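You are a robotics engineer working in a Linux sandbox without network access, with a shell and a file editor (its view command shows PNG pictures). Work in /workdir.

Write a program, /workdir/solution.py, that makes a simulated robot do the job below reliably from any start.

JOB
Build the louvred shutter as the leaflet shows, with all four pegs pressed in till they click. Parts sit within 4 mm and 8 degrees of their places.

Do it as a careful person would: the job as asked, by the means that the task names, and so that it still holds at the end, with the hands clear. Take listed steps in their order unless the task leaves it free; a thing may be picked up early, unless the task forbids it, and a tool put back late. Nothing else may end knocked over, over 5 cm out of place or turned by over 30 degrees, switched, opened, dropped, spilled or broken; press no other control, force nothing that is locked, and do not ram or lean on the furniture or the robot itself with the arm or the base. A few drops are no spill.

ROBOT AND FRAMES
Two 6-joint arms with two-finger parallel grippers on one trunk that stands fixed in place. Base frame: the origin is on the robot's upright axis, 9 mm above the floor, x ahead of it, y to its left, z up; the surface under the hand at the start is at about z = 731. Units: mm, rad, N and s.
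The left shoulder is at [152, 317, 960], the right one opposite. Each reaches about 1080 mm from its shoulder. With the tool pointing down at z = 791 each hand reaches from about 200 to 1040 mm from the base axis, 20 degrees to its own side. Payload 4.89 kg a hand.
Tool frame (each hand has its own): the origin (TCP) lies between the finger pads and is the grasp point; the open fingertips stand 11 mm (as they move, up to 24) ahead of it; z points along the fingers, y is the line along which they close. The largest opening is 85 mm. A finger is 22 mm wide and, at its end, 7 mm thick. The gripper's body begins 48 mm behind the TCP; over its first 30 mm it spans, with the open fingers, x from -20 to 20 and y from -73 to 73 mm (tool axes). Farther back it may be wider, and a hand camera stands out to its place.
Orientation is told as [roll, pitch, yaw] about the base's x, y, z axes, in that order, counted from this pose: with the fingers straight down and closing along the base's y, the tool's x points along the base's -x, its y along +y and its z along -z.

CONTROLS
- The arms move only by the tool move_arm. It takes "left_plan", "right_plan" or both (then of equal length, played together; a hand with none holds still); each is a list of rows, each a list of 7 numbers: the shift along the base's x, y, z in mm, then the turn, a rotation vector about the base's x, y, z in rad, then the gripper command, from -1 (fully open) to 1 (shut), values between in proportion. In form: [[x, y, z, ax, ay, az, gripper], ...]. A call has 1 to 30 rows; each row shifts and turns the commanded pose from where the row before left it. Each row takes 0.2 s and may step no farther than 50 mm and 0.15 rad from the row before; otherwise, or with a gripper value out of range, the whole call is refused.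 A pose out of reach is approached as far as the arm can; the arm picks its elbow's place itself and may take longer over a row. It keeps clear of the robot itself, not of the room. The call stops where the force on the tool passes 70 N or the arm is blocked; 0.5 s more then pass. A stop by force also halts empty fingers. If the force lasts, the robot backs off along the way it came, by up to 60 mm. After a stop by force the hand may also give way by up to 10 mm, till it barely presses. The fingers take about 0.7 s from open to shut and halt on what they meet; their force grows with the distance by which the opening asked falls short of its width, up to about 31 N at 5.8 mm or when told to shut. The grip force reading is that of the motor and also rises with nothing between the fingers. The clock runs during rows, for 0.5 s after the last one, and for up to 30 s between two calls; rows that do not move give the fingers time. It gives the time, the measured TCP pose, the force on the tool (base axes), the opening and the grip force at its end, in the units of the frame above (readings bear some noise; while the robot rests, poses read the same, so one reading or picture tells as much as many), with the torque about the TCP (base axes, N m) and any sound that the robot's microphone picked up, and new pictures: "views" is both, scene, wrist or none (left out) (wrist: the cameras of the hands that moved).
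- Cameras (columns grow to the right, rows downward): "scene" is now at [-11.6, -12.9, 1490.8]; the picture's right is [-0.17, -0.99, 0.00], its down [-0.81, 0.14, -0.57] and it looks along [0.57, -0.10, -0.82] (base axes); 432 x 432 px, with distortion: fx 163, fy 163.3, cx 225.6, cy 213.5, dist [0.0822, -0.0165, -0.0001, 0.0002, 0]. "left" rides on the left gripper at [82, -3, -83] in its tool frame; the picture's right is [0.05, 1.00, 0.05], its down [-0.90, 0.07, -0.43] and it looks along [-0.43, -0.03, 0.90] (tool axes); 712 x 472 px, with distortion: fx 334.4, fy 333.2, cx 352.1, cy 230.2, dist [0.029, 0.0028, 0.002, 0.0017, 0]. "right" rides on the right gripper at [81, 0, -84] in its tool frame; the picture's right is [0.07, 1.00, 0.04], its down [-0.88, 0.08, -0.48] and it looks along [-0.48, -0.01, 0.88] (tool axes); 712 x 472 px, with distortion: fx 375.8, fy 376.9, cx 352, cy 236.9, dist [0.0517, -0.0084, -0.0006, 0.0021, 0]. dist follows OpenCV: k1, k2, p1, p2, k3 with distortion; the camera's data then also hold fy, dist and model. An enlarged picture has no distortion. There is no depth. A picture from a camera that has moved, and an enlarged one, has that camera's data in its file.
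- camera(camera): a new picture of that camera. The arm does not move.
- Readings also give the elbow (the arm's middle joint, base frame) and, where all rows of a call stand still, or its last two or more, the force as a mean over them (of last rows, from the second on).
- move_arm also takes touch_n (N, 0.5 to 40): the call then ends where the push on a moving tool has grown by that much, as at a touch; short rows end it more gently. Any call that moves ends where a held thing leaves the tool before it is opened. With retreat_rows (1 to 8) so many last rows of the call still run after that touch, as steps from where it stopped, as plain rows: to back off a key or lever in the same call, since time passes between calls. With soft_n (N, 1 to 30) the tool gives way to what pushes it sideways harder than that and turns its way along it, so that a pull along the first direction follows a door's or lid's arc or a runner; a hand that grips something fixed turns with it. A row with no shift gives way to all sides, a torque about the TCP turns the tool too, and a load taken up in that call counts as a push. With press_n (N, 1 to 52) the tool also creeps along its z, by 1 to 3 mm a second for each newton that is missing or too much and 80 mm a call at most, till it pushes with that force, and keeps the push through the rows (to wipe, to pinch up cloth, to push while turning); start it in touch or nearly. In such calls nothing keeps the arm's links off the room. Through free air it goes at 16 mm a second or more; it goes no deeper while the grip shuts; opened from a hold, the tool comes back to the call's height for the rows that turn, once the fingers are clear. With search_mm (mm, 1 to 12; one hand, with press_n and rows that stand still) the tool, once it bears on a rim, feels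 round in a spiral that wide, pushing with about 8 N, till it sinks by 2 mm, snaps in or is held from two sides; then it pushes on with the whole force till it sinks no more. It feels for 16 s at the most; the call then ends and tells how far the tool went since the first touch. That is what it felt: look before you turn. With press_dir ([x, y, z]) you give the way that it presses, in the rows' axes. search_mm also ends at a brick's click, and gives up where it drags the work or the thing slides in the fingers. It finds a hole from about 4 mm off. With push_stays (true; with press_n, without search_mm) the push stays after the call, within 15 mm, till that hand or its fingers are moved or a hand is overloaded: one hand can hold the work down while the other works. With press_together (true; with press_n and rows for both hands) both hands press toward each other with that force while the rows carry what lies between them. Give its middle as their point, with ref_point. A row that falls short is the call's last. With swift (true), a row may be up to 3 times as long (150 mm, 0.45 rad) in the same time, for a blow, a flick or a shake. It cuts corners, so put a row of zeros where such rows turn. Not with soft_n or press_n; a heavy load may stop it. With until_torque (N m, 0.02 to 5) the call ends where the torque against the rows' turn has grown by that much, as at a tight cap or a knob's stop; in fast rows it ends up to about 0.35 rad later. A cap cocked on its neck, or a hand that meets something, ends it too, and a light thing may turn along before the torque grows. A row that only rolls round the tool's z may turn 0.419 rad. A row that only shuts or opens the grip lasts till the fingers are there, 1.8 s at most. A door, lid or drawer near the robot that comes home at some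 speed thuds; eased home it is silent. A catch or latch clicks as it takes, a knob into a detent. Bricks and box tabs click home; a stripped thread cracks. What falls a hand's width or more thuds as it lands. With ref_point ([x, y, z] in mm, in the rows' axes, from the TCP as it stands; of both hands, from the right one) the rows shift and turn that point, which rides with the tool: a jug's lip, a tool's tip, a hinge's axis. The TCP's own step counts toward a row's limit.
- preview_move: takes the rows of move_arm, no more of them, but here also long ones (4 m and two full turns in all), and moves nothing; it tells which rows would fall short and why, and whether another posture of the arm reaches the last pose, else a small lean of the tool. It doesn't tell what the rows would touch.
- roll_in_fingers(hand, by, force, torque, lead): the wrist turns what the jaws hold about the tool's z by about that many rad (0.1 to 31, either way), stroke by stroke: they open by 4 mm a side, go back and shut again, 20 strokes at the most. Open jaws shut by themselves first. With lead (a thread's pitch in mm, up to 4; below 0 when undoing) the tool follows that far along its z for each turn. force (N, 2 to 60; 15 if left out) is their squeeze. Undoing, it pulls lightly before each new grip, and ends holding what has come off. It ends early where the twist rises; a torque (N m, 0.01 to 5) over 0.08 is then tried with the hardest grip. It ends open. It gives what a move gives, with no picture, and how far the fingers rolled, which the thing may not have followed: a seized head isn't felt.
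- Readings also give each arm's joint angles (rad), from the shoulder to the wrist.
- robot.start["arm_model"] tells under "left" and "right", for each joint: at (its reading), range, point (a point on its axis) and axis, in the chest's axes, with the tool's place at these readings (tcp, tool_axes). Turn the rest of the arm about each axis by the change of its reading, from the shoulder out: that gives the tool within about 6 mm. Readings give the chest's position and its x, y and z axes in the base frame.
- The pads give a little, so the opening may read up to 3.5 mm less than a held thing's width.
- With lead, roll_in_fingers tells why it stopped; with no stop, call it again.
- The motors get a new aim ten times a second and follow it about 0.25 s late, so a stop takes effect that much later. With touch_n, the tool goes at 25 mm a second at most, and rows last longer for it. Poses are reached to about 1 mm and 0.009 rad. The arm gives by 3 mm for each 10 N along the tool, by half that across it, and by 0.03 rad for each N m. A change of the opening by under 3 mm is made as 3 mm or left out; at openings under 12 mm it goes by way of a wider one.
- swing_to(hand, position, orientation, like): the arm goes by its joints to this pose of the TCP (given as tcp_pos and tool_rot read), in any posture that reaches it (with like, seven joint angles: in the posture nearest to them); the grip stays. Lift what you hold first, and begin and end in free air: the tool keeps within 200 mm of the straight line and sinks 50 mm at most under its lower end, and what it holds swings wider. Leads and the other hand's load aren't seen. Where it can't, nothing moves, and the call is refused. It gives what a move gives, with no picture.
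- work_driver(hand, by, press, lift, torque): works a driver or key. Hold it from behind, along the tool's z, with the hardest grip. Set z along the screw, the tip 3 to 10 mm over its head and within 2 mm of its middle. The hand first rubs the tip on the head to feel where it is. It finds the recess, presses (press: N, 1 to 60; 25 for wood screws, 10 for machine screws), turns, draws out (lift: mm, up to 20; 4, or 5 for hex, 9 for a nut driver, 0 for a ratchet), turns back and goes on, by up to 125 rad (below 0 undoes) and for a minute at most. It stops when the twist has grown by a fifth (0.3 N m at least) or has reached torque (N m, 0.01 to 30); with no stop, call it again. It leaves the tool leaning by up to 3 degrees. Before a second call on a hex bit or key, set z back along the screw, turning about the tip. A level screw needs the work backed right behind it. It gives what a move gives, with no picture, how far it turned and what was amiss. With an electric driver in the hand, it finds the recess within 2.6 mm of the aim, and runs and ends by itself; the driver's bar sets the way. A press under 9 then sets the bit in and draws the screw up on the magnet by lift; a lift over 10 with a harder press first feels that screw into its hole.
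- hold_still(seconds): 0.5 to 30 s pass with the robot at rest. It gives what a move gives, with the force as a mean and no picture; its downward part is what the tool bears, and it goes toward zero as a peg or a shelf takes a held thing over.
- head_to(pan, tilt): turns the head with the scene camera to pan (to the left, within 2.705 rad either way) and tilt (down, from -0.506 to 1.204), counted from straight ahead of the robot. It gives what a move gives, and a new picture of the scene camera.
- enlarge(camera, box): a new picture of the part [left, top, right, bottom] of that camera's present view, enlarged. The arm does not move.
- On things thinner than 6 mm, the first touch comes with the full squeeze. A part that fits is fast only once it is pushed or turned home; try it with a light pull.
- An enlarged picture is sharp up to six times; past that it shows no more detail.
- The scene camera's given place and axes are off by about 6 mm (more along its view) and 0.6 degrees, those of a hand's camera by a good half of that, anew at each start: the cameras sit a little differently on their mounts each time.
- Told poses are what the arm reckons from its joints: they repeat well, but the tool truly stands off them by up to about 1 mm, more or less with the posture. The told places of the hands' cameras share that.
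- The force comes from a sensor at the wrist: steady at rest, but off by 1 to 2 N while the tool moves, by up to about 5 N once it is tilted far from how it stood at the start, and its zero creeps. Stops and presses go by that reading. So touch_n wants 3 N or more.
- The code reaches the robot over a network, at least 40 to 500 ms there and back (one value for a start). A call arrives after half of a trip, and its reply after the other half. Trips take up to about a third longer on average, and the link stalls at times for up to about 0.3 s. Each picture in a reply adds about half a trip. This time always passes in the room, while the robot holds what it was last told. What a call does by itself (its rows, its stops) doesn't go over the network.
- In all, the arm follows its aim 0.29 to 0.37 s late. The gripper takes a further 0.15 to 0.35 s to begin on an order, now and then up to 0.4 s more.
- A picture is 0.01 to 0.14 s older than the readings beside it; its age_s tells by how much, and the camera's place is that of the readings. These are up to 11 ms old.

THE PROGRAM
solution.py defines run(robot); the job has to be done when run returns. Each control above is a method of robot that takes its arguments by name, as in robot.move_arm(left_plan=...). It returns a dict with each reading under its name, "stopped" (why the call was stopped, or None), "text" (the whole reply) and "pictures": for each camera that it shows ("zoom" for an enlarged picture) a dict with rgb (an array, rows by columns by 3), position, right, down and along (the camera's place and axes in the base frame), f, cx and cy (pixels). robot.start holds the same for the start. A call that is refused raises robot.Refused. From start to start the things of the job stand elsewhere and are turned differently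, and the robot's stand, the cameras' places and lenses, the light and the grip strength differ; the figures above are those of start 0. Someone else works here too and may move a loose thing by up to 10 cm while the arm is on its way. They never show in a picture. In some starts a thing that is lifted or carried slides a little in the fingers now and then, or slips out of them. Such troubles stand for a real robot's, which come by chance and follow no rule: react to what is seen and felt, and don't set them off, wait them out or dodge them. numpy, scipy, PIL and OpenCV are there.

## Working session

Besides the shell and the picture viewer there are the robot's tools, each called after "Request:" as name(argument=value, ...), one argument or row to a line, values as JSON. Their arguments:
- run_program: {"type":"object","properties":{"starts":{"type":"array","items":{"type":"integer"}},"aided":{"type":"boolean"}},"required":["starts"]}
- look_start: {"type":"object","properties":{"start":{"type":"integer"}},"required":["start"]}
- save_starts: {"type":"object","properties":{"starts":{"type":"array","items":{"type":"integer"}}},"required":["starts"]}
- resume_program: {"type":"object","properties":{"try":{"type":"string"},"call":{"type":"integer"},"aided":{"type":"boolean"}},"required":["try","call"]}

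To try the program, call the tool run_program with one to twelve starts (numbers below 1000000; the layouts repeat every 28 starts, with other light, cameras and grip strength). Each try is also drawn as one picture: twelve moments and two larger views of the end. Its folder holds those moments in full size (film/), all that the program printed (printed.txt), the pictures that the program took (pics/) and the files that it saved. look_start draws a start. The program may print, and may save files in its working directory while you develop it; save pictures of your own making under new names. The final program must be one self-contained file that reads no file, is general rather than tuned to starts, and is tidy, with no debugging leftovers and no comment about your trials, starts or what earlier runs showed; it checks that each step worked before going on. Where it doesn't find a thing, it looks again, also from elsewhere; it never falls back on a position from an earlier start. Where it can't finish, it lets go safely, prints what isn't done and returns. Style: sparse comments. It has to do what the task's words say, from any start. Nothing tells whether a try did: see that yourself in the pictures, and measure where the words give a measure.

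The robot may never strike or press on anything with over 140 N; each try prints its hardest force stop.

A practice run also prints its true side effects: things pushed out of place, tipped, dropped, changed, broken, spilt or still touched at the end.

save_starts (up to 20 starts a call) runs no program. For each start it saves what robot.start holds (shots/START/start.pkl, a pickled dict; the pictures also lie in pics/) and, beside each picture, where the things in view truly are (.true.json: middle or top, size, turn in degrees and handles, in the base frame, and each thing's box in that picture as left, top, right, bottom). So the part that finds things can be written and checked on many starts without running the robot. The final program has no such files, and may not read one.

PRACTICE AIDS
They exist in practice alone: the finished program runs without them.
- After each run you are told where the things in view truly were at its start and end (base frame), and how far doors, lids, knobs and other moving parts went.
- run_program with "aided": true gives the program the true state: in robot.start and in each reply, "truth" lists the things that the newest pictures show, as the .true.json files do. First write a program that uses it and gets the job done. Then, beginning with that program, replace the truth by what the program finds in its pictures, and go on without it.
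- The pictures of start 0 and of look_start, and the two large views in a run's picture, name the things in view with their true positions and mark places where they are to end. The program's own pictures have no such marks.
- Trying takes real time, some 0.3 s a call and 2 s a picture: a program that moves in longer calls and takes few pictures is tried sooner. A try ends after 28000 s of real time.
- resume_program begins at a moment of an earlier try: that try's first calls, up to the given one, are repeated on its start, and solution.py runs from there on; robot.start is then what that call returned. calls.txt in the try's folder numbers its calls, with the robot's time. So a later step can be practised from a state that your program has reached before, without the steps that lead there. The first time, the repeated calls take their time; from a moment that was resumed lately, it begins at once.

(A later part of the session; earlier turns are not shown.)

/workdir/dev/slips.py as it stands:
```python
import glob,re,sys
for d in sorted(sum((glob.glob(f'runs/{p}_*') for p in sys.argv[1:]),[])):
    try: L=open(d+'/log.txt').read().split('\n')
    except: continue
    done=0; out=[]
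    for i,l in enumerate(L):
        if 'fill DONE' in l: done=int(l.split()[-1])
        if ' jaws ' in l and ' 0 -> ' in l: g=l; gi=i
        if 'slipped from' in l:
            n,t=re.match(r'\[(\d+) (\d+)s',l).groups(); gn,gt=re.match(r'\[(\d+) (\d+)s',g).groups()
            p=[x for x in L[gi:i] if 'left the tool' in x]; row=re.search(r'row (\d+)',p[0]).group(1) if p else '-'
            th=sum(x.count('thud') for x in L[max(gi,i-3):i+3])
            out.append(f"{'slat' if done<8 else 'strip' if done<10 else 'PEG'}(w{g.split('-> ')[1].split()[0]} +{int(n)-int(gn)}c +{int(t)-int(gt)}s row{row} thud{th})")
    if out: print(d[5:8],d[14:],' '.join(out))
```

Request:
run_program(
  starts=[395,409,337,416,407,402,410,420,427,429,440,446],
  aided=true,
)

```text
start 395: the program ran to its end; ended at 1067 s after 529 calls; force stops 0; side effects: none; picture: runs/024_start395/film.png
truly, at the start (base frame, mm): white shutter frame middle [734.0, 147.0, 762.0], turned -79.0 degrees; teal slat middle [686.0, -151.0, 769.0], turned -176.0 degrees; teal slat middle [721.0, -149.0, 769.0], turned -176.0 degrees; teal slat middle [757.0, -146.0, 769.0], turned -176.0 degrees; teal slat middle [793.0, -144.0, 769.0], turned -176.0 degrees; teal slat middle [829.0, -142.0, 769.0], turned -176.0 degrees; teal slat middle [865.0, -140.0, 769.0], turned -176.0 degrees; teal slat middle [901.0, -137.0, 769.0], turned -176.0 degrees; teal slat middle [937.0, -135.0, 769.0], turned -176.0 degrees; white cover strip middle [777.0, 487.0, 763.0], turned 84.0 degrees; white cover strip middle [706.0, 478.0, 763.0], turned 81.0 degrees; wooden peg middle [837.0, -271.0, 746.0], turned 146.0 degrees; wooden peg middle [652.0, 531.0, 770.0], turned 174.0 degrees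; wooden peg middle [646.0, 471.0, 770.0], turned -82.0 degrees; peg board middle [704.0, 495.0, 757.0], turned 174.0 degrees
truly, at the end (base frame, mm): white shutter frame middle [733.0, 150.0, 762.0], turned -79.0 degrees; teal slat middle [730.0, 166.0, 761.0], turned -79.0 degrees; teal slat middle [747.0, 77.0, 761.0], turned 101.0 degrees; teal slat middle [753.0, 48.0, 761.0], turned 101.0 degrees; teal slat middle [724.0, 195.0, 761.0], turned 101.0 degrees; teal slat middle [736.0, 136.0, 761.0], turned -79.0 degrees; teal slat middle [740.0, 107.0, 761.0], turned 101.0 degrees; teal slat middle [719.0, 225.0, 761.0], turned -79.0 degrees; teal slat middle [712.0, 254.0, 761.0], turned 101.0 degrees; white cover strip middle [827.0, 169.0, 787.0], turned -79.0 degrees; white cover strip middle [638.0, 132.0, 787.0], turned 101.0 degrees; wooden peg middle [657.0, 34.0, 788.0], turned -122.0 degrees; wooden peg middle [620.0, 230.0, 788.0], turned 49.0 degrees; wooden peg middle [808.0, 267.0, 788.0], turned -176.0 degrees; wooden peg middle [846.0, 70.0, 788.0], turned -127.0 degrees; folded red t-shirt middle [605.0, 893.0, 770.0], turned -80.0 degrees

start 409: the program ran to its end; ended at 857 s after 432 calls; force stops 0; side effects: none; picture: runs/024_start409/film.png
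truly, at the start (base frame, mm): white shutter frame middle [821.0, 239.0, 763.0], turned 106.0 degrees; teal slat middle [956.0, -19.0, 770.0], turned -158.0 degrees; teal slat middle [923.0, -33.0, 770.0], turned 22.0 degrees; teal slat middle [889.0, -46.0, 770.0], turned 22.0 degrees; teal slat middle [856.0, -60.0, 770.0], turned 22.0 degrees; teal slat middle [822.0, -74.0, 770.0], turned 22.0 degrees; teal slat middle [789.0, -87.0, 770.0], turned 22.0 degrees; teal slat middle [756.0, -101.0, 770.0], turned 22.0 degrees; teal slat middle [722.0, -114.0, 770.0], turned 22.0 degrees; white cover strip middle [636.0, 529.0, 764.0], turned 108.0 degrees; white cover strip middle [699.0, 550.0, 764.0], turned 104.0 degrees; wooden peg middle [825.0, 458.0, 758.0], turned -160.0 degrees; wooden peg middle [768.0, 542.0, 771.0], turned 148.0 degrees; wooden peg middle [770.0, 598.0, 771.0], turned 160.0 degrees; wooden peg middle [907.0, -186.0, 748.0], turned -178.0 degrees; peg board middle [706.0, 553.0, 758.0], turned 18.0 degrees
truly, at the end (base frame, mm): white shutter frame middle [821.0, 236.0, 763.0], turned 106.0 degrees; teal slat middle [792.0, 336.0, 762.0], turned -74.0 degrees; teal slat middle [843.0, 164.0, 763.0], turned 106.0 degrees; teal slat middle [851.0, 135.0, 762.0], turned 106.0 degrees; teal slat middle [826.0, 221.0, 762.0], turned 106.0 degrees; teal slat middle [835.0, 193.0, 762.0], turned 106.0 degrees; teal slat middle [816.0, 250.0, 762.0], turned 106.0 degrees; teal slat middle [800.0, 307.0, 762.0], turned 106.0 degrees; teal slat middle [809.0, 279.0, 762.0], turned 106.0 degrees; white cover strip middle [729.0, 209.0, 788.0], turned 106.0 degrees; white cover strip middle [913.0, 264.0, 788.0], turned 107.0 degrees;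 wooden peg middle [885.0, 359.0, 789.0], turned 160.0 degrees; wooden peg middle [701.0, 305.0, 790.0], turned 44.0 degrees; wooden peg middle [758.0, 113.0, 790.0], turned -65.0 degrees; wooden peg middle [942.0, 167.0, 789.0], turned -135.0 degrees; folded red t-shirt middle [595.0, 959.0, 771.0], turned -77.0 degrees

start 337: the program ran to its end; ended at 1322 s after 515 calls; force stops 0; side effects: none; picture: runs/024_start337/film.png
truly, at the start (base frame, mm): white shutter frame middle [887.0, 226.0, 761.0], turned -79.0 degrees; teal slat middle [715.0, 670.0, 768.0], turned 121.0 degrees; teal slat middle [734.0, 639.0, 768.0], turned 121.0 degrees; teal slat middle [752.0, 609.0, 768.0], turned 121.0 degrees; teal slat middle [771.0, 578.0, 768.0], turned 121.0 degrees; teal slat middle [789.0, 547.0, 768.0], turned 121.0 degrees; teal slat middle [808.0, 516.0, 768.0], turned 121.0 degrees; teal slat middle [826.0, 485.0, 768.0], turned 121.0 degrees; teal slat middle [844.0, 454.0, 768.0], turned 121.0 degrees; white cover strip middle [910.0, -16.0, 762.0], turned -168.0 degrees; white cover strip middle [914.0, -89.0, 762.0], turned -175.0 degrees; wooden peg middle [740.0, -11.0, 746.0], turned -119.0 degrees
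truly, at the end (base frame, mm): white shutter frame middle [884.0, 228.0, 761.0], turned -81.0 degrees; teal slat middle [870.0, 332.0, 760.0], turned 99.0 degrees; teal slat middle [877.0, 273.0, 760.0], turned 99.0 degrees; teal slat middle [873.0, 303.0, 760.0], turned 99.0 degrees; teal slat middle [882.0, 243.0, 760.0], turned 99.0 degrees; teal slat middle [887.0, 214.0, 760.0], turned 99.0 degrees; teal slat middle [891.0, 184.0, 760.0], turned 99.0 degrees; teal slat middle [899.0, 124.0, 760.0], turned 99.0 degrees; teal slat middle [894.0, 154.0, 760.0], turned 99.0 degrees; white cover strip middle [790.0, 214.0, 786.0], turned 98.0 degrees; white cover strip middle [979.0, 242.0, 786.0], turned 98.0 degrees; wooden peg middle [994.0, 143.0, 787.0], turned 133.0 degrees; wooden peg middle [804.0, 114.0, 787.0], turned 0.0 degrees; wooden peg middle [775.0, 312.0, 787.0], turned -44.0 degrees; wooden peg middle [964.0, 341.0, 787.0], turned 176.0 degrees; folded red t-shirt middle [659.0, 940.0, 769.0], turned -76.0 degrees

start 416: the program ran to its end; ended at 949 s after 479 calls; force stops 0; side effects: none; picture: runs/024_start416/film.png
truly, at the start (base frame, mm): white shutter frame middle [805.0, 39.0, 768.0], turned -79.0 degrees; teal slat middle [721.0, 473.0, 775.0], turned 101.0 degrees; teal slat middle [728.0, 437.0, 775.0], turned 101.0 degrees; teal slat middle [735.0, 402.0, 775.0], turned 101.0 degrees; teal slat middle [741.0, 366.0, 775.0], turned 101.0 degrees; teal slat middle [748.0, 331.0, 775.0], turned 101.0 degrees; teal slat middle [755.0, 296.0, 775.0], turned 101.0 degrees; teal slat middle [761.0, 260.0, 775.0], turned -80.0 degrees; teal slat middle [768.0, 225.0, 775.0], turned -79.0 degrees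; white cover strip middle [842.0, -207.0, 769.0], turned -169.0 degrees; white cover strip middle [863.0, -286.0, 769.0], turned -170.0 degrees; wooden peg middle [963.0, -127.0, 753.0], turned 156.0 degrees; wooden peg middle [837.0, -340.0, 777.0], turned 32.0 degrees; wooden peg middle [890.0, -350.0, 776.0], turned 15.0 degrees; wooden peg middle [1036.0, -207.0, 753.0], turned 85.0 degrees; slat board middle [745.0, 349.0, 757.0], turned -79.0 degrees
truly, at the end (base frame, mm): white shutter frame middle [804.0, 39.0, 768.0], turned -79.0 degrees; teal slat middle [783.0, 143.0, 768.0], turned 101.0 degrees; teal slat middle [789.0, 114.0, 768.0], turned 101.0 degrees; teal slat middle [800.0, 55.0, 768.0], turned 101.0 degrees; teal slat middle [794.0, 84.0, 768.0], turned 101.0 degrees; teal slat middle [807.0, 25.0, 768.0], turned 101.0 degrees; teal slat middle [824.0, -63.0, 768.0], turned 101.0 degrees; teal slat middle [812.0, -4.0, 768.0], turned -79.0 degrees; teal slat middle [818.0, -34.0, 768.0], turned -79.0 degrees; white cover strip middle [898.0, 58.0, 793.0], turned 101.0 degrees; white cover strip middle [709.0, 21.0, 793.0], turned 101.0 degrees; wooden peg middle [878.0, 156.0, 795.0], turned 133.0 degrees; wooden peg middle [690.0, 118.0, 795.0], turned -36.0 degrees; wooden peg middle [918.0, -40.0, 795.0], turned -155.0 degrees; folded red t-shirt middle [621.0, 751.0, 777.0], turned -78.0 degrees; folded red t-shirt middle [633.0, 745.0, 755.0], turned -81.0 degrees

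start 407: the program ran to its end; ended at 1537 s after 634 calls; force stops 0; side effects: none; picture: runs/024_start407/film.png
truly, at the start (base frame, mm): white shutter frame middle [801.0, 105.0, 757.0], turned -87.0 degrees; teal slat middle [1020.0, -169.0, 764.0], turned 3.0 degrees; teal slat middle [984.0, -170.0, 764.0], turned 3.0 degrees; teal slat middle [948.0, -172.0, 764.0], turned 3.0 degrees; teal slat middle [912.0, -174.0, 764.0], turned 3.0 degrees; teal slat middle [876.0, -176.0, 764.0], turned 3.0 degrees; teal slat middle [840.0, -178.0, 764.0], turned 3.0 degrees; teal slat middle [804.0, -179.0, 764.0], turned 3.0 degrees; teal slat middle [768.0, -181.0, 764.0], turned 3.0 degrees; white cover strip middle [753.0, 430.0, 758.0], turned 106.0 degrees; white cover strip middle [826.0, 461.0, 758.0], turned 98.0 degrees; wooden peg middle [886.0, 436.0, 766.0], turned 162.0 degrees; wooden peg middle [869.0, 494.0, 766.0], turned 41.0 degrees; wooden peg middle [974.0, -315.0, 742.0], turned -105.0 degrees; peg board middle [825.0, 450.0, 752.0], turned 16.0 degrees
truly, at the end (base frame, mm): white shutter frame middle [800.0, 106.0, 757.0], turned -87.0 degrees; teal slat middle [805.0, 2.0, 757.0], turned -87.0 degrees; teal slat middle [805.0, 32.0, 757.0], turned -87.0 degrees; teal slat middle [798.0, 152.0, 757.0], turned -87.0 degrees; teal slat middle [795.0, 182.0, 757.0], turned 93.0 degrees; teal slat middle [801.0, 92.0, 757.0], turned -87.0 degrees; teal slat middle [794.0, 212.0, 757.0], turned -87.0 degrees; teal slat middle [800.0, 122.0, 757.0], turned 93.0 degrees; teal slat middle [803.0, 62.0, 757.0], turned -87.0 degrees; white cover strip middle [896.0, 112.0, 782.0], turned 93.0 degrees; white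 cover strip middle [704.0, 101.0, 782.0], turned -87.0 degrees; wooden peg middle [902.0, 12.0, 784.0], turned 145.0 degrees; wooden peg middle [890.0, 212.0, 784.0], turned 136.0 degrees; wooden peg middle [699.0, 201.0, 784.0], turned -60.0 degrees; wooden peg middle [710.0, 1.0, 784.0], turned -39.0 degrees; folded red t-shirt middle [750.0, 860.0, 766.0], turned -84.0 degrees

start 402: the program ran to its end; ended at 1476 s after 746 calls; force stops 0; side effects: none; picture: runs/024_start402/film.png
truly, at the start (base frame, mm): white shutter frame middle [812.0, -49.0, 755.0], turned -84.0 degrees; teal slat middle [823.0, 414.0, 762.0], turned 90.0 degrees; teal slat middle [823.0, 378.0, 762.0], turned 90.0 degrees; teal slat middle [824.0, 342.0, 762.0], turned 90.0 degrees; teal slat middle [824.0, 306.0, 762.0], turned 90.0 degrees; teal slat middle [824.0, 270.0, 762.0], turned 90.0 degrees; teal slat middle [825.0, 234.0, 762.0], turned 90.0 degrees; teal slat middle [825.0, 198.0, 762.0], turned 90.0 degrees; teal slat middle [825.0, 162.0, 762.0], turned 90.0 degrees; white cover strip middle [855.0, -277.0, 756.0], turned 6.0 degrees; white cover strip middle [855.0, -347.0, 756.0], turned -176.0 degrees; wooden peg middle [835.0, -471.0, 740.0], turned 159.0 degrees; wooden peg middle [898.0, -402.0, 763.0], turned -2.0 degrees; slat board middle [824.0, 288.0, 744.0], turned -90.0 degrees; peg board middle [863.0, -351.0, 750.0], turned -84.0 degrees
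truly, at the end (base frame, mm): white shutter frame middle [812.0, -48.0, 755.0], turned -84.0 degrees; teal slat middle [811.0, -32.0, 754.0], turned 96.0 degrees; teal slat middle [805.0, 28.0, 754.0], turned 96.0 degrees; teal slat middle [802.0, 57.0, 754.0], turned 96.0 degrees; teal slat middle [819.0, -122.0, 754.0], turned 96.0 degrees; teal slat middle [807.0, -2.0, 754.0], turned 96.0 degrees; teal slat middle [813.0, -62.0, 754.0], turned 96.0 degrees; teal slat middle [816.0, -92.0, 754.0], turned 96.0 degrees; teal slat middle [821.0, -152.0, 754.0], turned 96.0 degrees; white cover strip middle [907.0, -39.0, 780.0], turned 96.0 degrees; white cover strip middle [716.0, -58.0, 780.0], turned -84.0 degrees; wooden peg middle [917.0, -138.0, 781.0], turned -133.0 degrees; wooden peg middle [706.0, 42.0, 781.0], turned -168.0 degrees; wooden peg middle [726.0, -157.0, 781.0], turned -29.0 degrees; wooden peg middle [897.0, 61.0, 781.0], turned 95.0 degrees; folded red t-shirt middle [751.0, 689.0, 763.0], turned -85.0 degrees

start 410: the program ran to its end; ended at 1202 s after 589 calls; force stops 0; side effects: none; picture: runs/024_start410/film.png
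truly, at the start (base frame, mm): white shutter frame middle [806.0, -168.0, 761.0], turned -11.0 degrees; teal slat middle [930.0, 303.0, 768.0], turned 72.0 degrees; teal slat middle [919.0, 269.0, 768.0], turned 72.0 degrees; teal slat middle [908.0, 234.0, 768.0], turned 72.0 degrees; teal slat middle [897.0, 200.0, 768.0], turned 72.0 degrees; teal slat middle [886.0, 166.0, 768.0], turned 72.0 degrees; teal slat middle [875.0, 132.0, 768.0], turned 72.0 degrees; teal slat middle [864.0, 97.0, 768.0], turned 72.0 degrees; teal slat middle [853.0, 63.0, 768.0], turned 72.0 degrees; white cover strip middle [770.0, -386.0, 762.0], turned 170.0 degrees; white cover strip middle [765.0, -441.0, 762.0], turned 170.0 degrees; wooden peg middle [579.0, -411.0, 746.0], turned -56.0 degrees; wooden peg middle [724.0, -497.0, 770.0], turned -6.0 degrees; wooden peg middle [783.0, -508.0, 770.0], turned -33.0 degrees; wooden peg middle [644.0, -467.0, 756.0], turned -25.0 degrees; peg board middle [763.0, -449.0, 756.0], turned -100.0 degrees
truly, at the end (base frame, mm): white shutter frame middle [805.0, -168.0, 761.0], turned -11.0 degrees; teal slat middle [731.0, -153.0, 761.0], turned -11.0 degrees; teal slat middle [878.0, -182.0, 761.0], turned -11.0 degrees; teal slat middle [848.0, -176.0, 761.0], turned -11.0 degrees; teal slat middle [701.0, -149.0, 761.0], turned -11.0 degrees; teal slat middle [819.0, -170.0, 761.0], turned 169.0 degrees; teal slat middle [907.0, -187.0, 761.0], turned -11.0 degrees; teal slat middle [789.0, -166.0, 761.0], turned 169.0 degrees; teal slat middle [760.0, -160.0, 761.0], turned 169.0 degrees; white cover strip middle [787.0, -261.0, 786.0], turned 169.0 degrees; white cover strip middle [822.0, -73.0, 786.0], turned 169.0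 degrees; wooden peg middle [921.0, -92.0, 788.0], turned -160.0 degrees; folded red t-shirt middle [962.0, 589.0, 769.0], turned -103.0 degrees; folded red t-shirt middle [971.0, 579.0, 748.0], turned -105.0 degrees; peg board middle [763.0, -449.0, 756.0], turned -100.0 degrees

start 420: the program ran to its end; ended at 825 s after 434 calls; force stops 0; side effects: none; picture: runs/024_start420/film.png
truly, at the start (base frame, mm): white shutter frame middle [745.0, -117.0, 768.0], turned -104.0 degrees; teal slat middle [861.0, 320.0, 775.0], turned 83.0 degrees; teal slat middle [856.0, 285.0, 775.0], turned 83.0 degrees; teal slat middle [852.0, 249.0, 775.0], turned 83.0 degrees; teal slat middle [847.0, 213.0, 775.0], turned 83.0 degrees; teal slat middle [842.0, 177.0, 775.0], turned 83.0 degrees; teal slat middle [838.0, 142.0, 775.0], turned 83.0 degrees; teal slat middle [833.0, 106.0, 775.0], turned 83.0 degrees; teal slat middle [829.0, 70.0, 775.0], turned 83.0 degrees; white cover strip middle [720.0, -363.0, 769.0], turned 162.0 degrees; white cover strip middle [726.0, -441.0, 769.0], turned 168.0 degrees; wooden peg middle [664.0, -493.0, 777.0], turned -67.0 degrees; wooden peg middle [721.0, -513.0, 777.0], turned 133.0 degrees; wooden peg middle [537.0, -420.0, 753.0], turned 125.0 degrees; peg board middle [710.0, -451.0, 763.0], turned -109.0 degrees; slat board middle [845.0, 195.0, 757.0], turned -97.0 degrees
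truly, at the end (base frame, mm): white shutter frame middle [745.0, -117.0, 768.0], turned -104.0 degrees; teal slat middle [742.0, -131.0, 768.0], turned 76.0 degrees; teal slat middle [770.0, -14.0, 768.0], turned 76.0 degrees; teal slat middle [764.0, -44.0, 768.0], turned 76.0 degrees; teal slat middle [756.0, -72.0, 768.0], turned 76.0 degrees; teal slat middle [749.0, -102.0, 768.0], turned 76.0 degrees; teal slat middle [719.0, -218.0, 768.0], turned -104.0 degrees; teal slat middle [726.0, -189.0, 768.0], turned 76.0 degrees; teal slat middle [733.0, -159.0, 768.0], turned 76.0 degrees; white cover strip middle [651.0, -93.0, 793.0], turned 76.0 degrees; white cover strip middle [838.0, -140.0, 793.0], turned -105.0 degrees; wooden peg middle [813.0, -237.0, 795.0], turned -89.0 degrees; wooden peg middle [863.0, -44.0, 795.0], turned 91.0 degrees; folded red t-shirt middle [879.0, 600.0, 777.0], turned -100.0 degrees; folded red t-shirt middle [888.0, 590.0, 755.0], turned -103.0 degrees; peg board middle [710.0, -451.0, 763.0], turned -109.0 degrees

start 427: the program ran to its end; ended at 1055 s after 498 calls; force stops 0; side effects: none; picture: runs/024_start427/film.png
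truly, at the start (base frame, mm): white shutter frame middle [830.0, -34.0, 761.0], turned -169.0 degrees; teal slat middle [742.0, 445.0, 768.0], turned 100.0 degrees; teal slat middle [748.0, 409.0, 768.0], turned 100.0 degrees; teal slat middle [755.0, 374.0, 768.0], turned 100.0 degrees; teal slat middle [761.0, 338.0, 768.0], turned 100.0 degrees; teal slat middle [768.0, 303.0, 768.0], turned 100.0 degrees; teal slat middle [764.0, 265.0, 768.0], turned 100.0 degrees; teal slat middle [781.0, 232.0, 768.0], turned 100.0 degrees; teal slat middle [787.0, 197.0, 768.0], turned 100.0 degrees; white cover strip middle [874.0, -245.0, 762.0], turned -159.0 degrees; white cover strip middle [890.0, -327.0, 762.0], turned 17.0 degrees; wooden peg middle [799.0, -499.0, 745.0], turned -174.0 degrees; wooden peg middle [907.0, -386.0, 769.0], turned -10.0 degrees; wooden peg middle [961.0, -362.0, 769.0], turned -49.0 degrees; wooden peg middle [739.0, -227.0, 746.0], turned -87.0 degrees; slat board middle [765.0, 321.0, 750.0], turned -80.0 degrees
truly, at the end (base frame, mm): white shutter frame middle [830.0, -34.0, 761.0], turned -169.0 degrees; teal slat middle [846.0, -31.0, 760.0], turned -169.0 degrees; teal slat middle [934.0, -13.0, 760.0], turned -169.0 degrees; teal slat middle [728.0, -54.0, 760.0], turned -169.0 degrees; teal slat middle [815.0, -36.0, 760.0], turned -169.0 degrees; teal slat middle [786.0, -42.0, 760.0], turned 11.0 degrees; teal slat middle [904.0, -19.0, 760.0], turned 11.0 degrees; teal slat middle [875.0, -24.0, 760.0], turned 11.0 degrees; teal slat middle [757.0, -48.0, 760.0], turned 11.0 degrees; white cover strip middle [812.0, 60.0, 786.0], turned -169.0 degrees; white cover strip middle [848.0, -128.0, 786.0], turned 11.0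 degrees; wooden peg middle [910.0, 79.0, 787.0], turned 122.0 degrees; wooden peg middle [750.0, -147.0, 787.0], turned -24.0 degrees; folded red t-shirt middle [627.0, 697.0, 769.0], turned -75.0 degrees; folded red t-shirt middle [639.0, 692.0, 748.0], turned -78.0 degrees; green soap dish middle [779.0, 829.0, 746.0], turned -30.0 degrees

start 429: the program ran to its end; ended at 778 s after 409 calls; force stops 0; side effects: none; picture: runs/024_start429/film.png
truly, at the start (base frame, mm): white shutter frame middle [888.0, -63.0, 757.0], turned -104.0 degrees; teal slat middle [967.0, 402.0, 764.0], turned 71.0 degrees; teal slat middle [955.0, 368.0, 764.0], turned 71.0 degrees; teal slat middle [944.0, 334.0, 764.0], turned 71.0 degrees; teal slat middle [932.0, 300.0, 764.0], turned 71.0 degrees; teal slat middle [920.0, 265.0, 764.0], turned 71.0 degrees; teal slat middle [908.0, 231.0, 764.0], turned 71.0 degrees; teal slat middle [896.0, 197.0, 764.0], turned 71.0 degrees; teal slat middle [885.0, 163.0, 764.0], turned 71.0 degrees; white cover strip middle [836.0, -267.0, 758.0], turned 165.0 degrees; white cover strip middle [810.0, -335.0, 758.0], turned 164.0 degrees; wooden peg middle [803.0, -476.0, 742.0], turned 119.0 degrees; wooden peg middle [780.0, -419.0, 763.0], turned 22.0 degrees; wooden peg middle [841.0, -407.0, 765.0], turned -101.0 degrees; wooden peg middle [660.0, -354.0, 742.0], turned 55.0 degrees; slat board middle [926.0, 283.0, 746.0], turned -109.0 degrees
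truly, at the end (base frame, mm): white shutter frame middle [886.0, -63.0, 757.0], turned -104.0 degrees; teal slat middle [861.0, -164.0, 756.0], turned 76.0 degrees; teal slat middle [876.0, -106.0, 756.0], turned 76.0 degrees; teal slat middle [868.0, -135.0, 756.0], turned 76.0 degrees; teal slat middle [882.0, -77.0, 756.0], turned 76.0 degrees; teal slat middle [898.0, -18.0, 756.0], turned 76.0 degrees; teal slat middle [890.0, -48.0, 756.0], turned 76.0 degrees; teal slat middle [905.0, 11.0, 756.0], turned 76.0 degrees; teal slat middle [912.0, 40.0, 756.0], turned 76.0 degrees; white cover strip middle [980.0, -86.0, 782.0], turned -104.0 degrees; white cover strip middle [793.0, -40.0, 782.0], turned -104.0 degrees; wooden peg middle [956.0, -183.0, 783.0], turned -150.0 degrees; wooden peg middle [817.0, 57.0, 784.0], turned -21.0 degrees; wooden peg middle [769.0, -137.0, 783.0], turned -85.0 degrees; wooden peg middle [1004.0, 11.0, 783.0], turned -148.0 degrees; folded red t-shirt middle [976.0, 691.0, 765.0], turned -100.0 degrees

start 440: the program ran to its end; ended at 947 s after 417 calls; force stops 0; side effects: none; picture: runs/024_start440/film.png
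truly, at the start (base frame, mm): white shutter frame middle [780.0, 141.0, 756.0], turned 15.0 degrees; teal slat middle [661.0, 544.0, 763.0], turned 112.0 degrees; teal slat middle [674.0, 511.0, 763.0], turned 112.0 degrees; teal slat middle [687.0, 477.0, 763.0], turned 112.0 degrees; teal slat middle [701.0, 444.0, 763.0], turned 112.0 degrees; teal slat middle [714.0, 410.0, 763.0], turned 112.0 degrees; teal slat middle [727.0, 377.0, 763.0], turned 112.0 degrees; teal slat middle [741.0, 344.0, 763.0], turned 112.0 degrees; teal slat middle [754.0, 310.0, 763.0], turned 112.0 degrees; white cover strip middle [825.0, -96.0, 757.0], turned -163.0 degrees; white cover strip middle [866.0, -153.0, 757.0], turned -162.0 degrees; wooden peg middle [761.0, -335.0, 741.0], turned 147.0 degrees; wooden peg middle [863.0, -233.0, 765.0], turned -68.0 degrees; wooden peg middle [914.0, -192.0, 765.0], turned -116.0 degrees; wooden peg middle [988.0, -288.0, 741.0], turned -48.0 degrees; slat board middle [707.0, 427.0, 745.0], turned -68.0 degrees
truly, at the end (base frame, mm): white shutter frame middle [777.0, 140.0, 756.0], turned 16.0 degrees; teal slat middle [675.0, 112.0, 756.0], turned 16.0 degrees; teal slat middle [704.0, 120.0, 756.0], turned 16.0 degrees; teal slat middle [733.0, 127.0, 756.0], turned 16.0 degrees; teal slat middle [791.0, 144.0, 756.0], turned 16.0 degrees; teal slat middle [762.0, 136.0, 756.0], turned 16.0 degrees; teal slat middle [877.0, 169.0, 756.0], turned 16.0 degrees; teal slat middle [849.0, 160.0, 756.0], turned 16.0 degrees; teal slat middle [820.0, 152.0, 756.0], turned 16.0 degrees; white cover strip middle [751.0, 233.0, 781.0], turned -164.0 degrees; white cover strip middle [803.0, 48.0, 781.0], turned -164.0 degrees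; wooden peg middle [848.0, 260.0, 783.0], turned -132.0 degrees; wooden peg middle [706.0, 21.0, 783.0], turned -82.0 degrees; wooden peg middle [655.0, 206.0, 783.0], turned -85.0 degrees; wooden peg middle [899.0, 75.0, 783.0], turned -165.0 degrees; folded red t-shirt middle [575.0, 828.0, 765.0], turned -76.0 degrees

start 446: the program ran to its end; ended at 982 s after 448 calls; force stops 0; side effects: none; picture: runs/024_start446/film.png
truly, at the start (base frame, mm): white shutter frame middle [848.0, -40.0, 756.0], turned -98.0 degrees; teal slat middle [875.0, 413.0, 763.0], turned 74.0 degrees; teal slat middle [865.0, 379.0, 763.0], turned 74.0 degrees; teal slat middle [855.0, 344.0, 763.0], turned 74.0 degrees; teal slat middle [845.0, 309.0, 763.0], turned 74.0 degrees; teal slat middle [835.0, 275.0, 763.0], turned 74.0 degrees; teal slat middle [825.0, 240.0, 763.0], turned 74.0 degrees; teal slat middle [815.0, 206.0, 763.0], turned 74.0 degrees; teal slat middle [805.0, 171.0, 763.0], turned 74.0 degrees; white cover strip middle [763.0, -274.0, 757.0], turned -169.0 degrees; white cover strip middle [786.0, -362.0, 757.0], turned -174.0 degrees; wooden peg middle [642.0, -137.0, 741.0], turned -124.0 degrees; wooden peg middle [757.0, -411.0, 764.0], turned 155.0 degrees; wooden peg middle [796.0, -428.0, 764.0], turned 25.0 degrees; wooden peg middle [591.0, -392.0, 741.0], turned -70.0 degrees; slat board middle [840.0, 292.0, 745.0], turned -106.0 degrees
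truly, at the end (base frame, mm): white shutter frame middle [849.0, -39.0, 756.0], turned -99.0 degrees; teal slat middle [842.0, -82.0, 755.0], turned 81.0 degrees; teal slat middle [847.0, -53.0, 755.0], turned 81.0 degrees; teal slat middle [851.0, -23.0, 755.0], turned 81.0 degrees; teal slat middle [864.0, 66.0, 755.0], turned 81.0 degrees; teal slat middle [859.0, 36.0, 755.0], turned 81.0 degrees; teal slat middle [856.0, 6.0, 755.0], turned 81.0 degrees; teal slat middle [832.0, -142.0, 755.0], turned 81.0 degrees; teal slat middle [838.0, -112.0, 755.0], turned 81.0 degrees; white cover strip middle [944.0, -53.0, 781.0], turned -99.0 degrees; white cover strip middle [754.0, -24.0, 781.0], turned 81.0 degrees; wooden peg middle [959.0, 46.0, 782.0], turned 123.0 degrees; wooden peg middle [739.0, -123.0, 782.0], turned 176.0 degrees; wooden peg middle [769.0, 75.0, 782.0], turned -29.0 degrees; wooden peg middle [929.0, -152.0, 782.0], turned -159.0 degrees; folded red t-shirt middle [854.0, 700.0, 764.0], turned -95.0 degrees
```

```bash
cd /workdir; for r in runs/024_*; do echo "== ${r#runs/024_start} snaps $(grep -c snap $r/log.txt) done $(grep -c DONE $r/log.txt) $(cat $r/printed.txt | head -2)"; grep "SETBACK\|unseen\|NOT FOUND\|haul\|drag\|push_on\|Traceback" $r/log.txt | sed 's/ [0-9]*s r[0-9]*\]/]/; s/SETBACK //' | cut -c1-90 | tr '\n' ';'; echo; done; python dev/slips.py 024 | cut -c1-220
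```

```text
== 337 snaps 8 done 14 
[347] bring the frame does not show where it was;[463] haul FRAME [-38.9   9.2   0. ] -> [-37.9   8.3   0. ];[463] bring the peg's place is out of reach;[514] haul FRAME [37.9 -8.3 -0. ] -> [-0.8  0.8  0. ];
== 395 snaps 8 done 14 
[75] play a part slipped from the fingers;[142] play a part slipped from the fingers;[416] pick the part is not where it was;[440] pick the part is not where it was;
== 402 snaps 8 done 16 
[113] play a part slipped from the fingers;[157] play a part slipped from the fingers;[204] play a part slipped from the fingers;[310] play a part slipped from the fingers;[449] play a part slipped from the fingers;[504] play a part slipped from the fingers;[558] fill the peg did not click;[572] fill the peg did not click;[586] fill the peg did not click;
== 407 snaps 8 done 14 
[98] fill the slat does not sit in its place;[154] fill the slat does not sit in its place;[316] haul RACK [-38.4 -11.3   0. ] -> [-37.8 -10.4   0. ];[316] plan_pick no slat can be gripped;[342] haul RACK [-38.4 -11.3   0. ] -> [-75.6 -21.    0. ];[342] plan_pick no slat can be gripped;[633] haul RACK [75.6 21.  -0. ] -> [-0.6  1.4  0. ];
== 409 snaps 8 done 14 
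[373] bring the frame does not show where it was;
== 410 snaps 8 done 14 
[72] play a part slipped from the fingers;[172] play a part slipped from the fingers;[229] grip the fingers met something;[294] play a part slipped from the fingers;[562] bring the frame does not show where it was;
== 416 snaps 8 done 14 
[236] grip the fingers met something;[264] grip the fingers met something;
== 420 snaps 7 done 14 
[348] fill the peg did not click;
== 427 snaps 8 done 14 
[245] play a part slipped from the fingers;[334] bring the frame does not show where it was;[376] bring the frame does not show where it was;[387] bring the frame does not show where it was;[398] bring the frame does not show where it was;
== 429 snaps 8 done 14 

== 440 snaps 8 done 14 

== 446 snaps 8 done 14 

024 395 slat(w6.0 +1c +2s row- thud0) slat(w6.0 +1c +2s row6 thud0)
024 402 slat(w6.0 +1c +2s row6 thud0) slat(w6.0 +1c +2s row- thud0) slat(w6.0 +1c +2s row6 thud0) strip(w40.0 +1c +2s row6 thud0) PEG(w7.7 +2c +9s row8 thud0) PEG(w15.6 +1c +1s row6 thud0)
024 410 slat(w6.1 +1c +1s row6 thud0) slat(w6.1 +6c +16s row11 thud1) slat(w40.1 +1c +1s row6 thud0)
024 427 strip(w40.0 +1c +2s row6 thud0)
```

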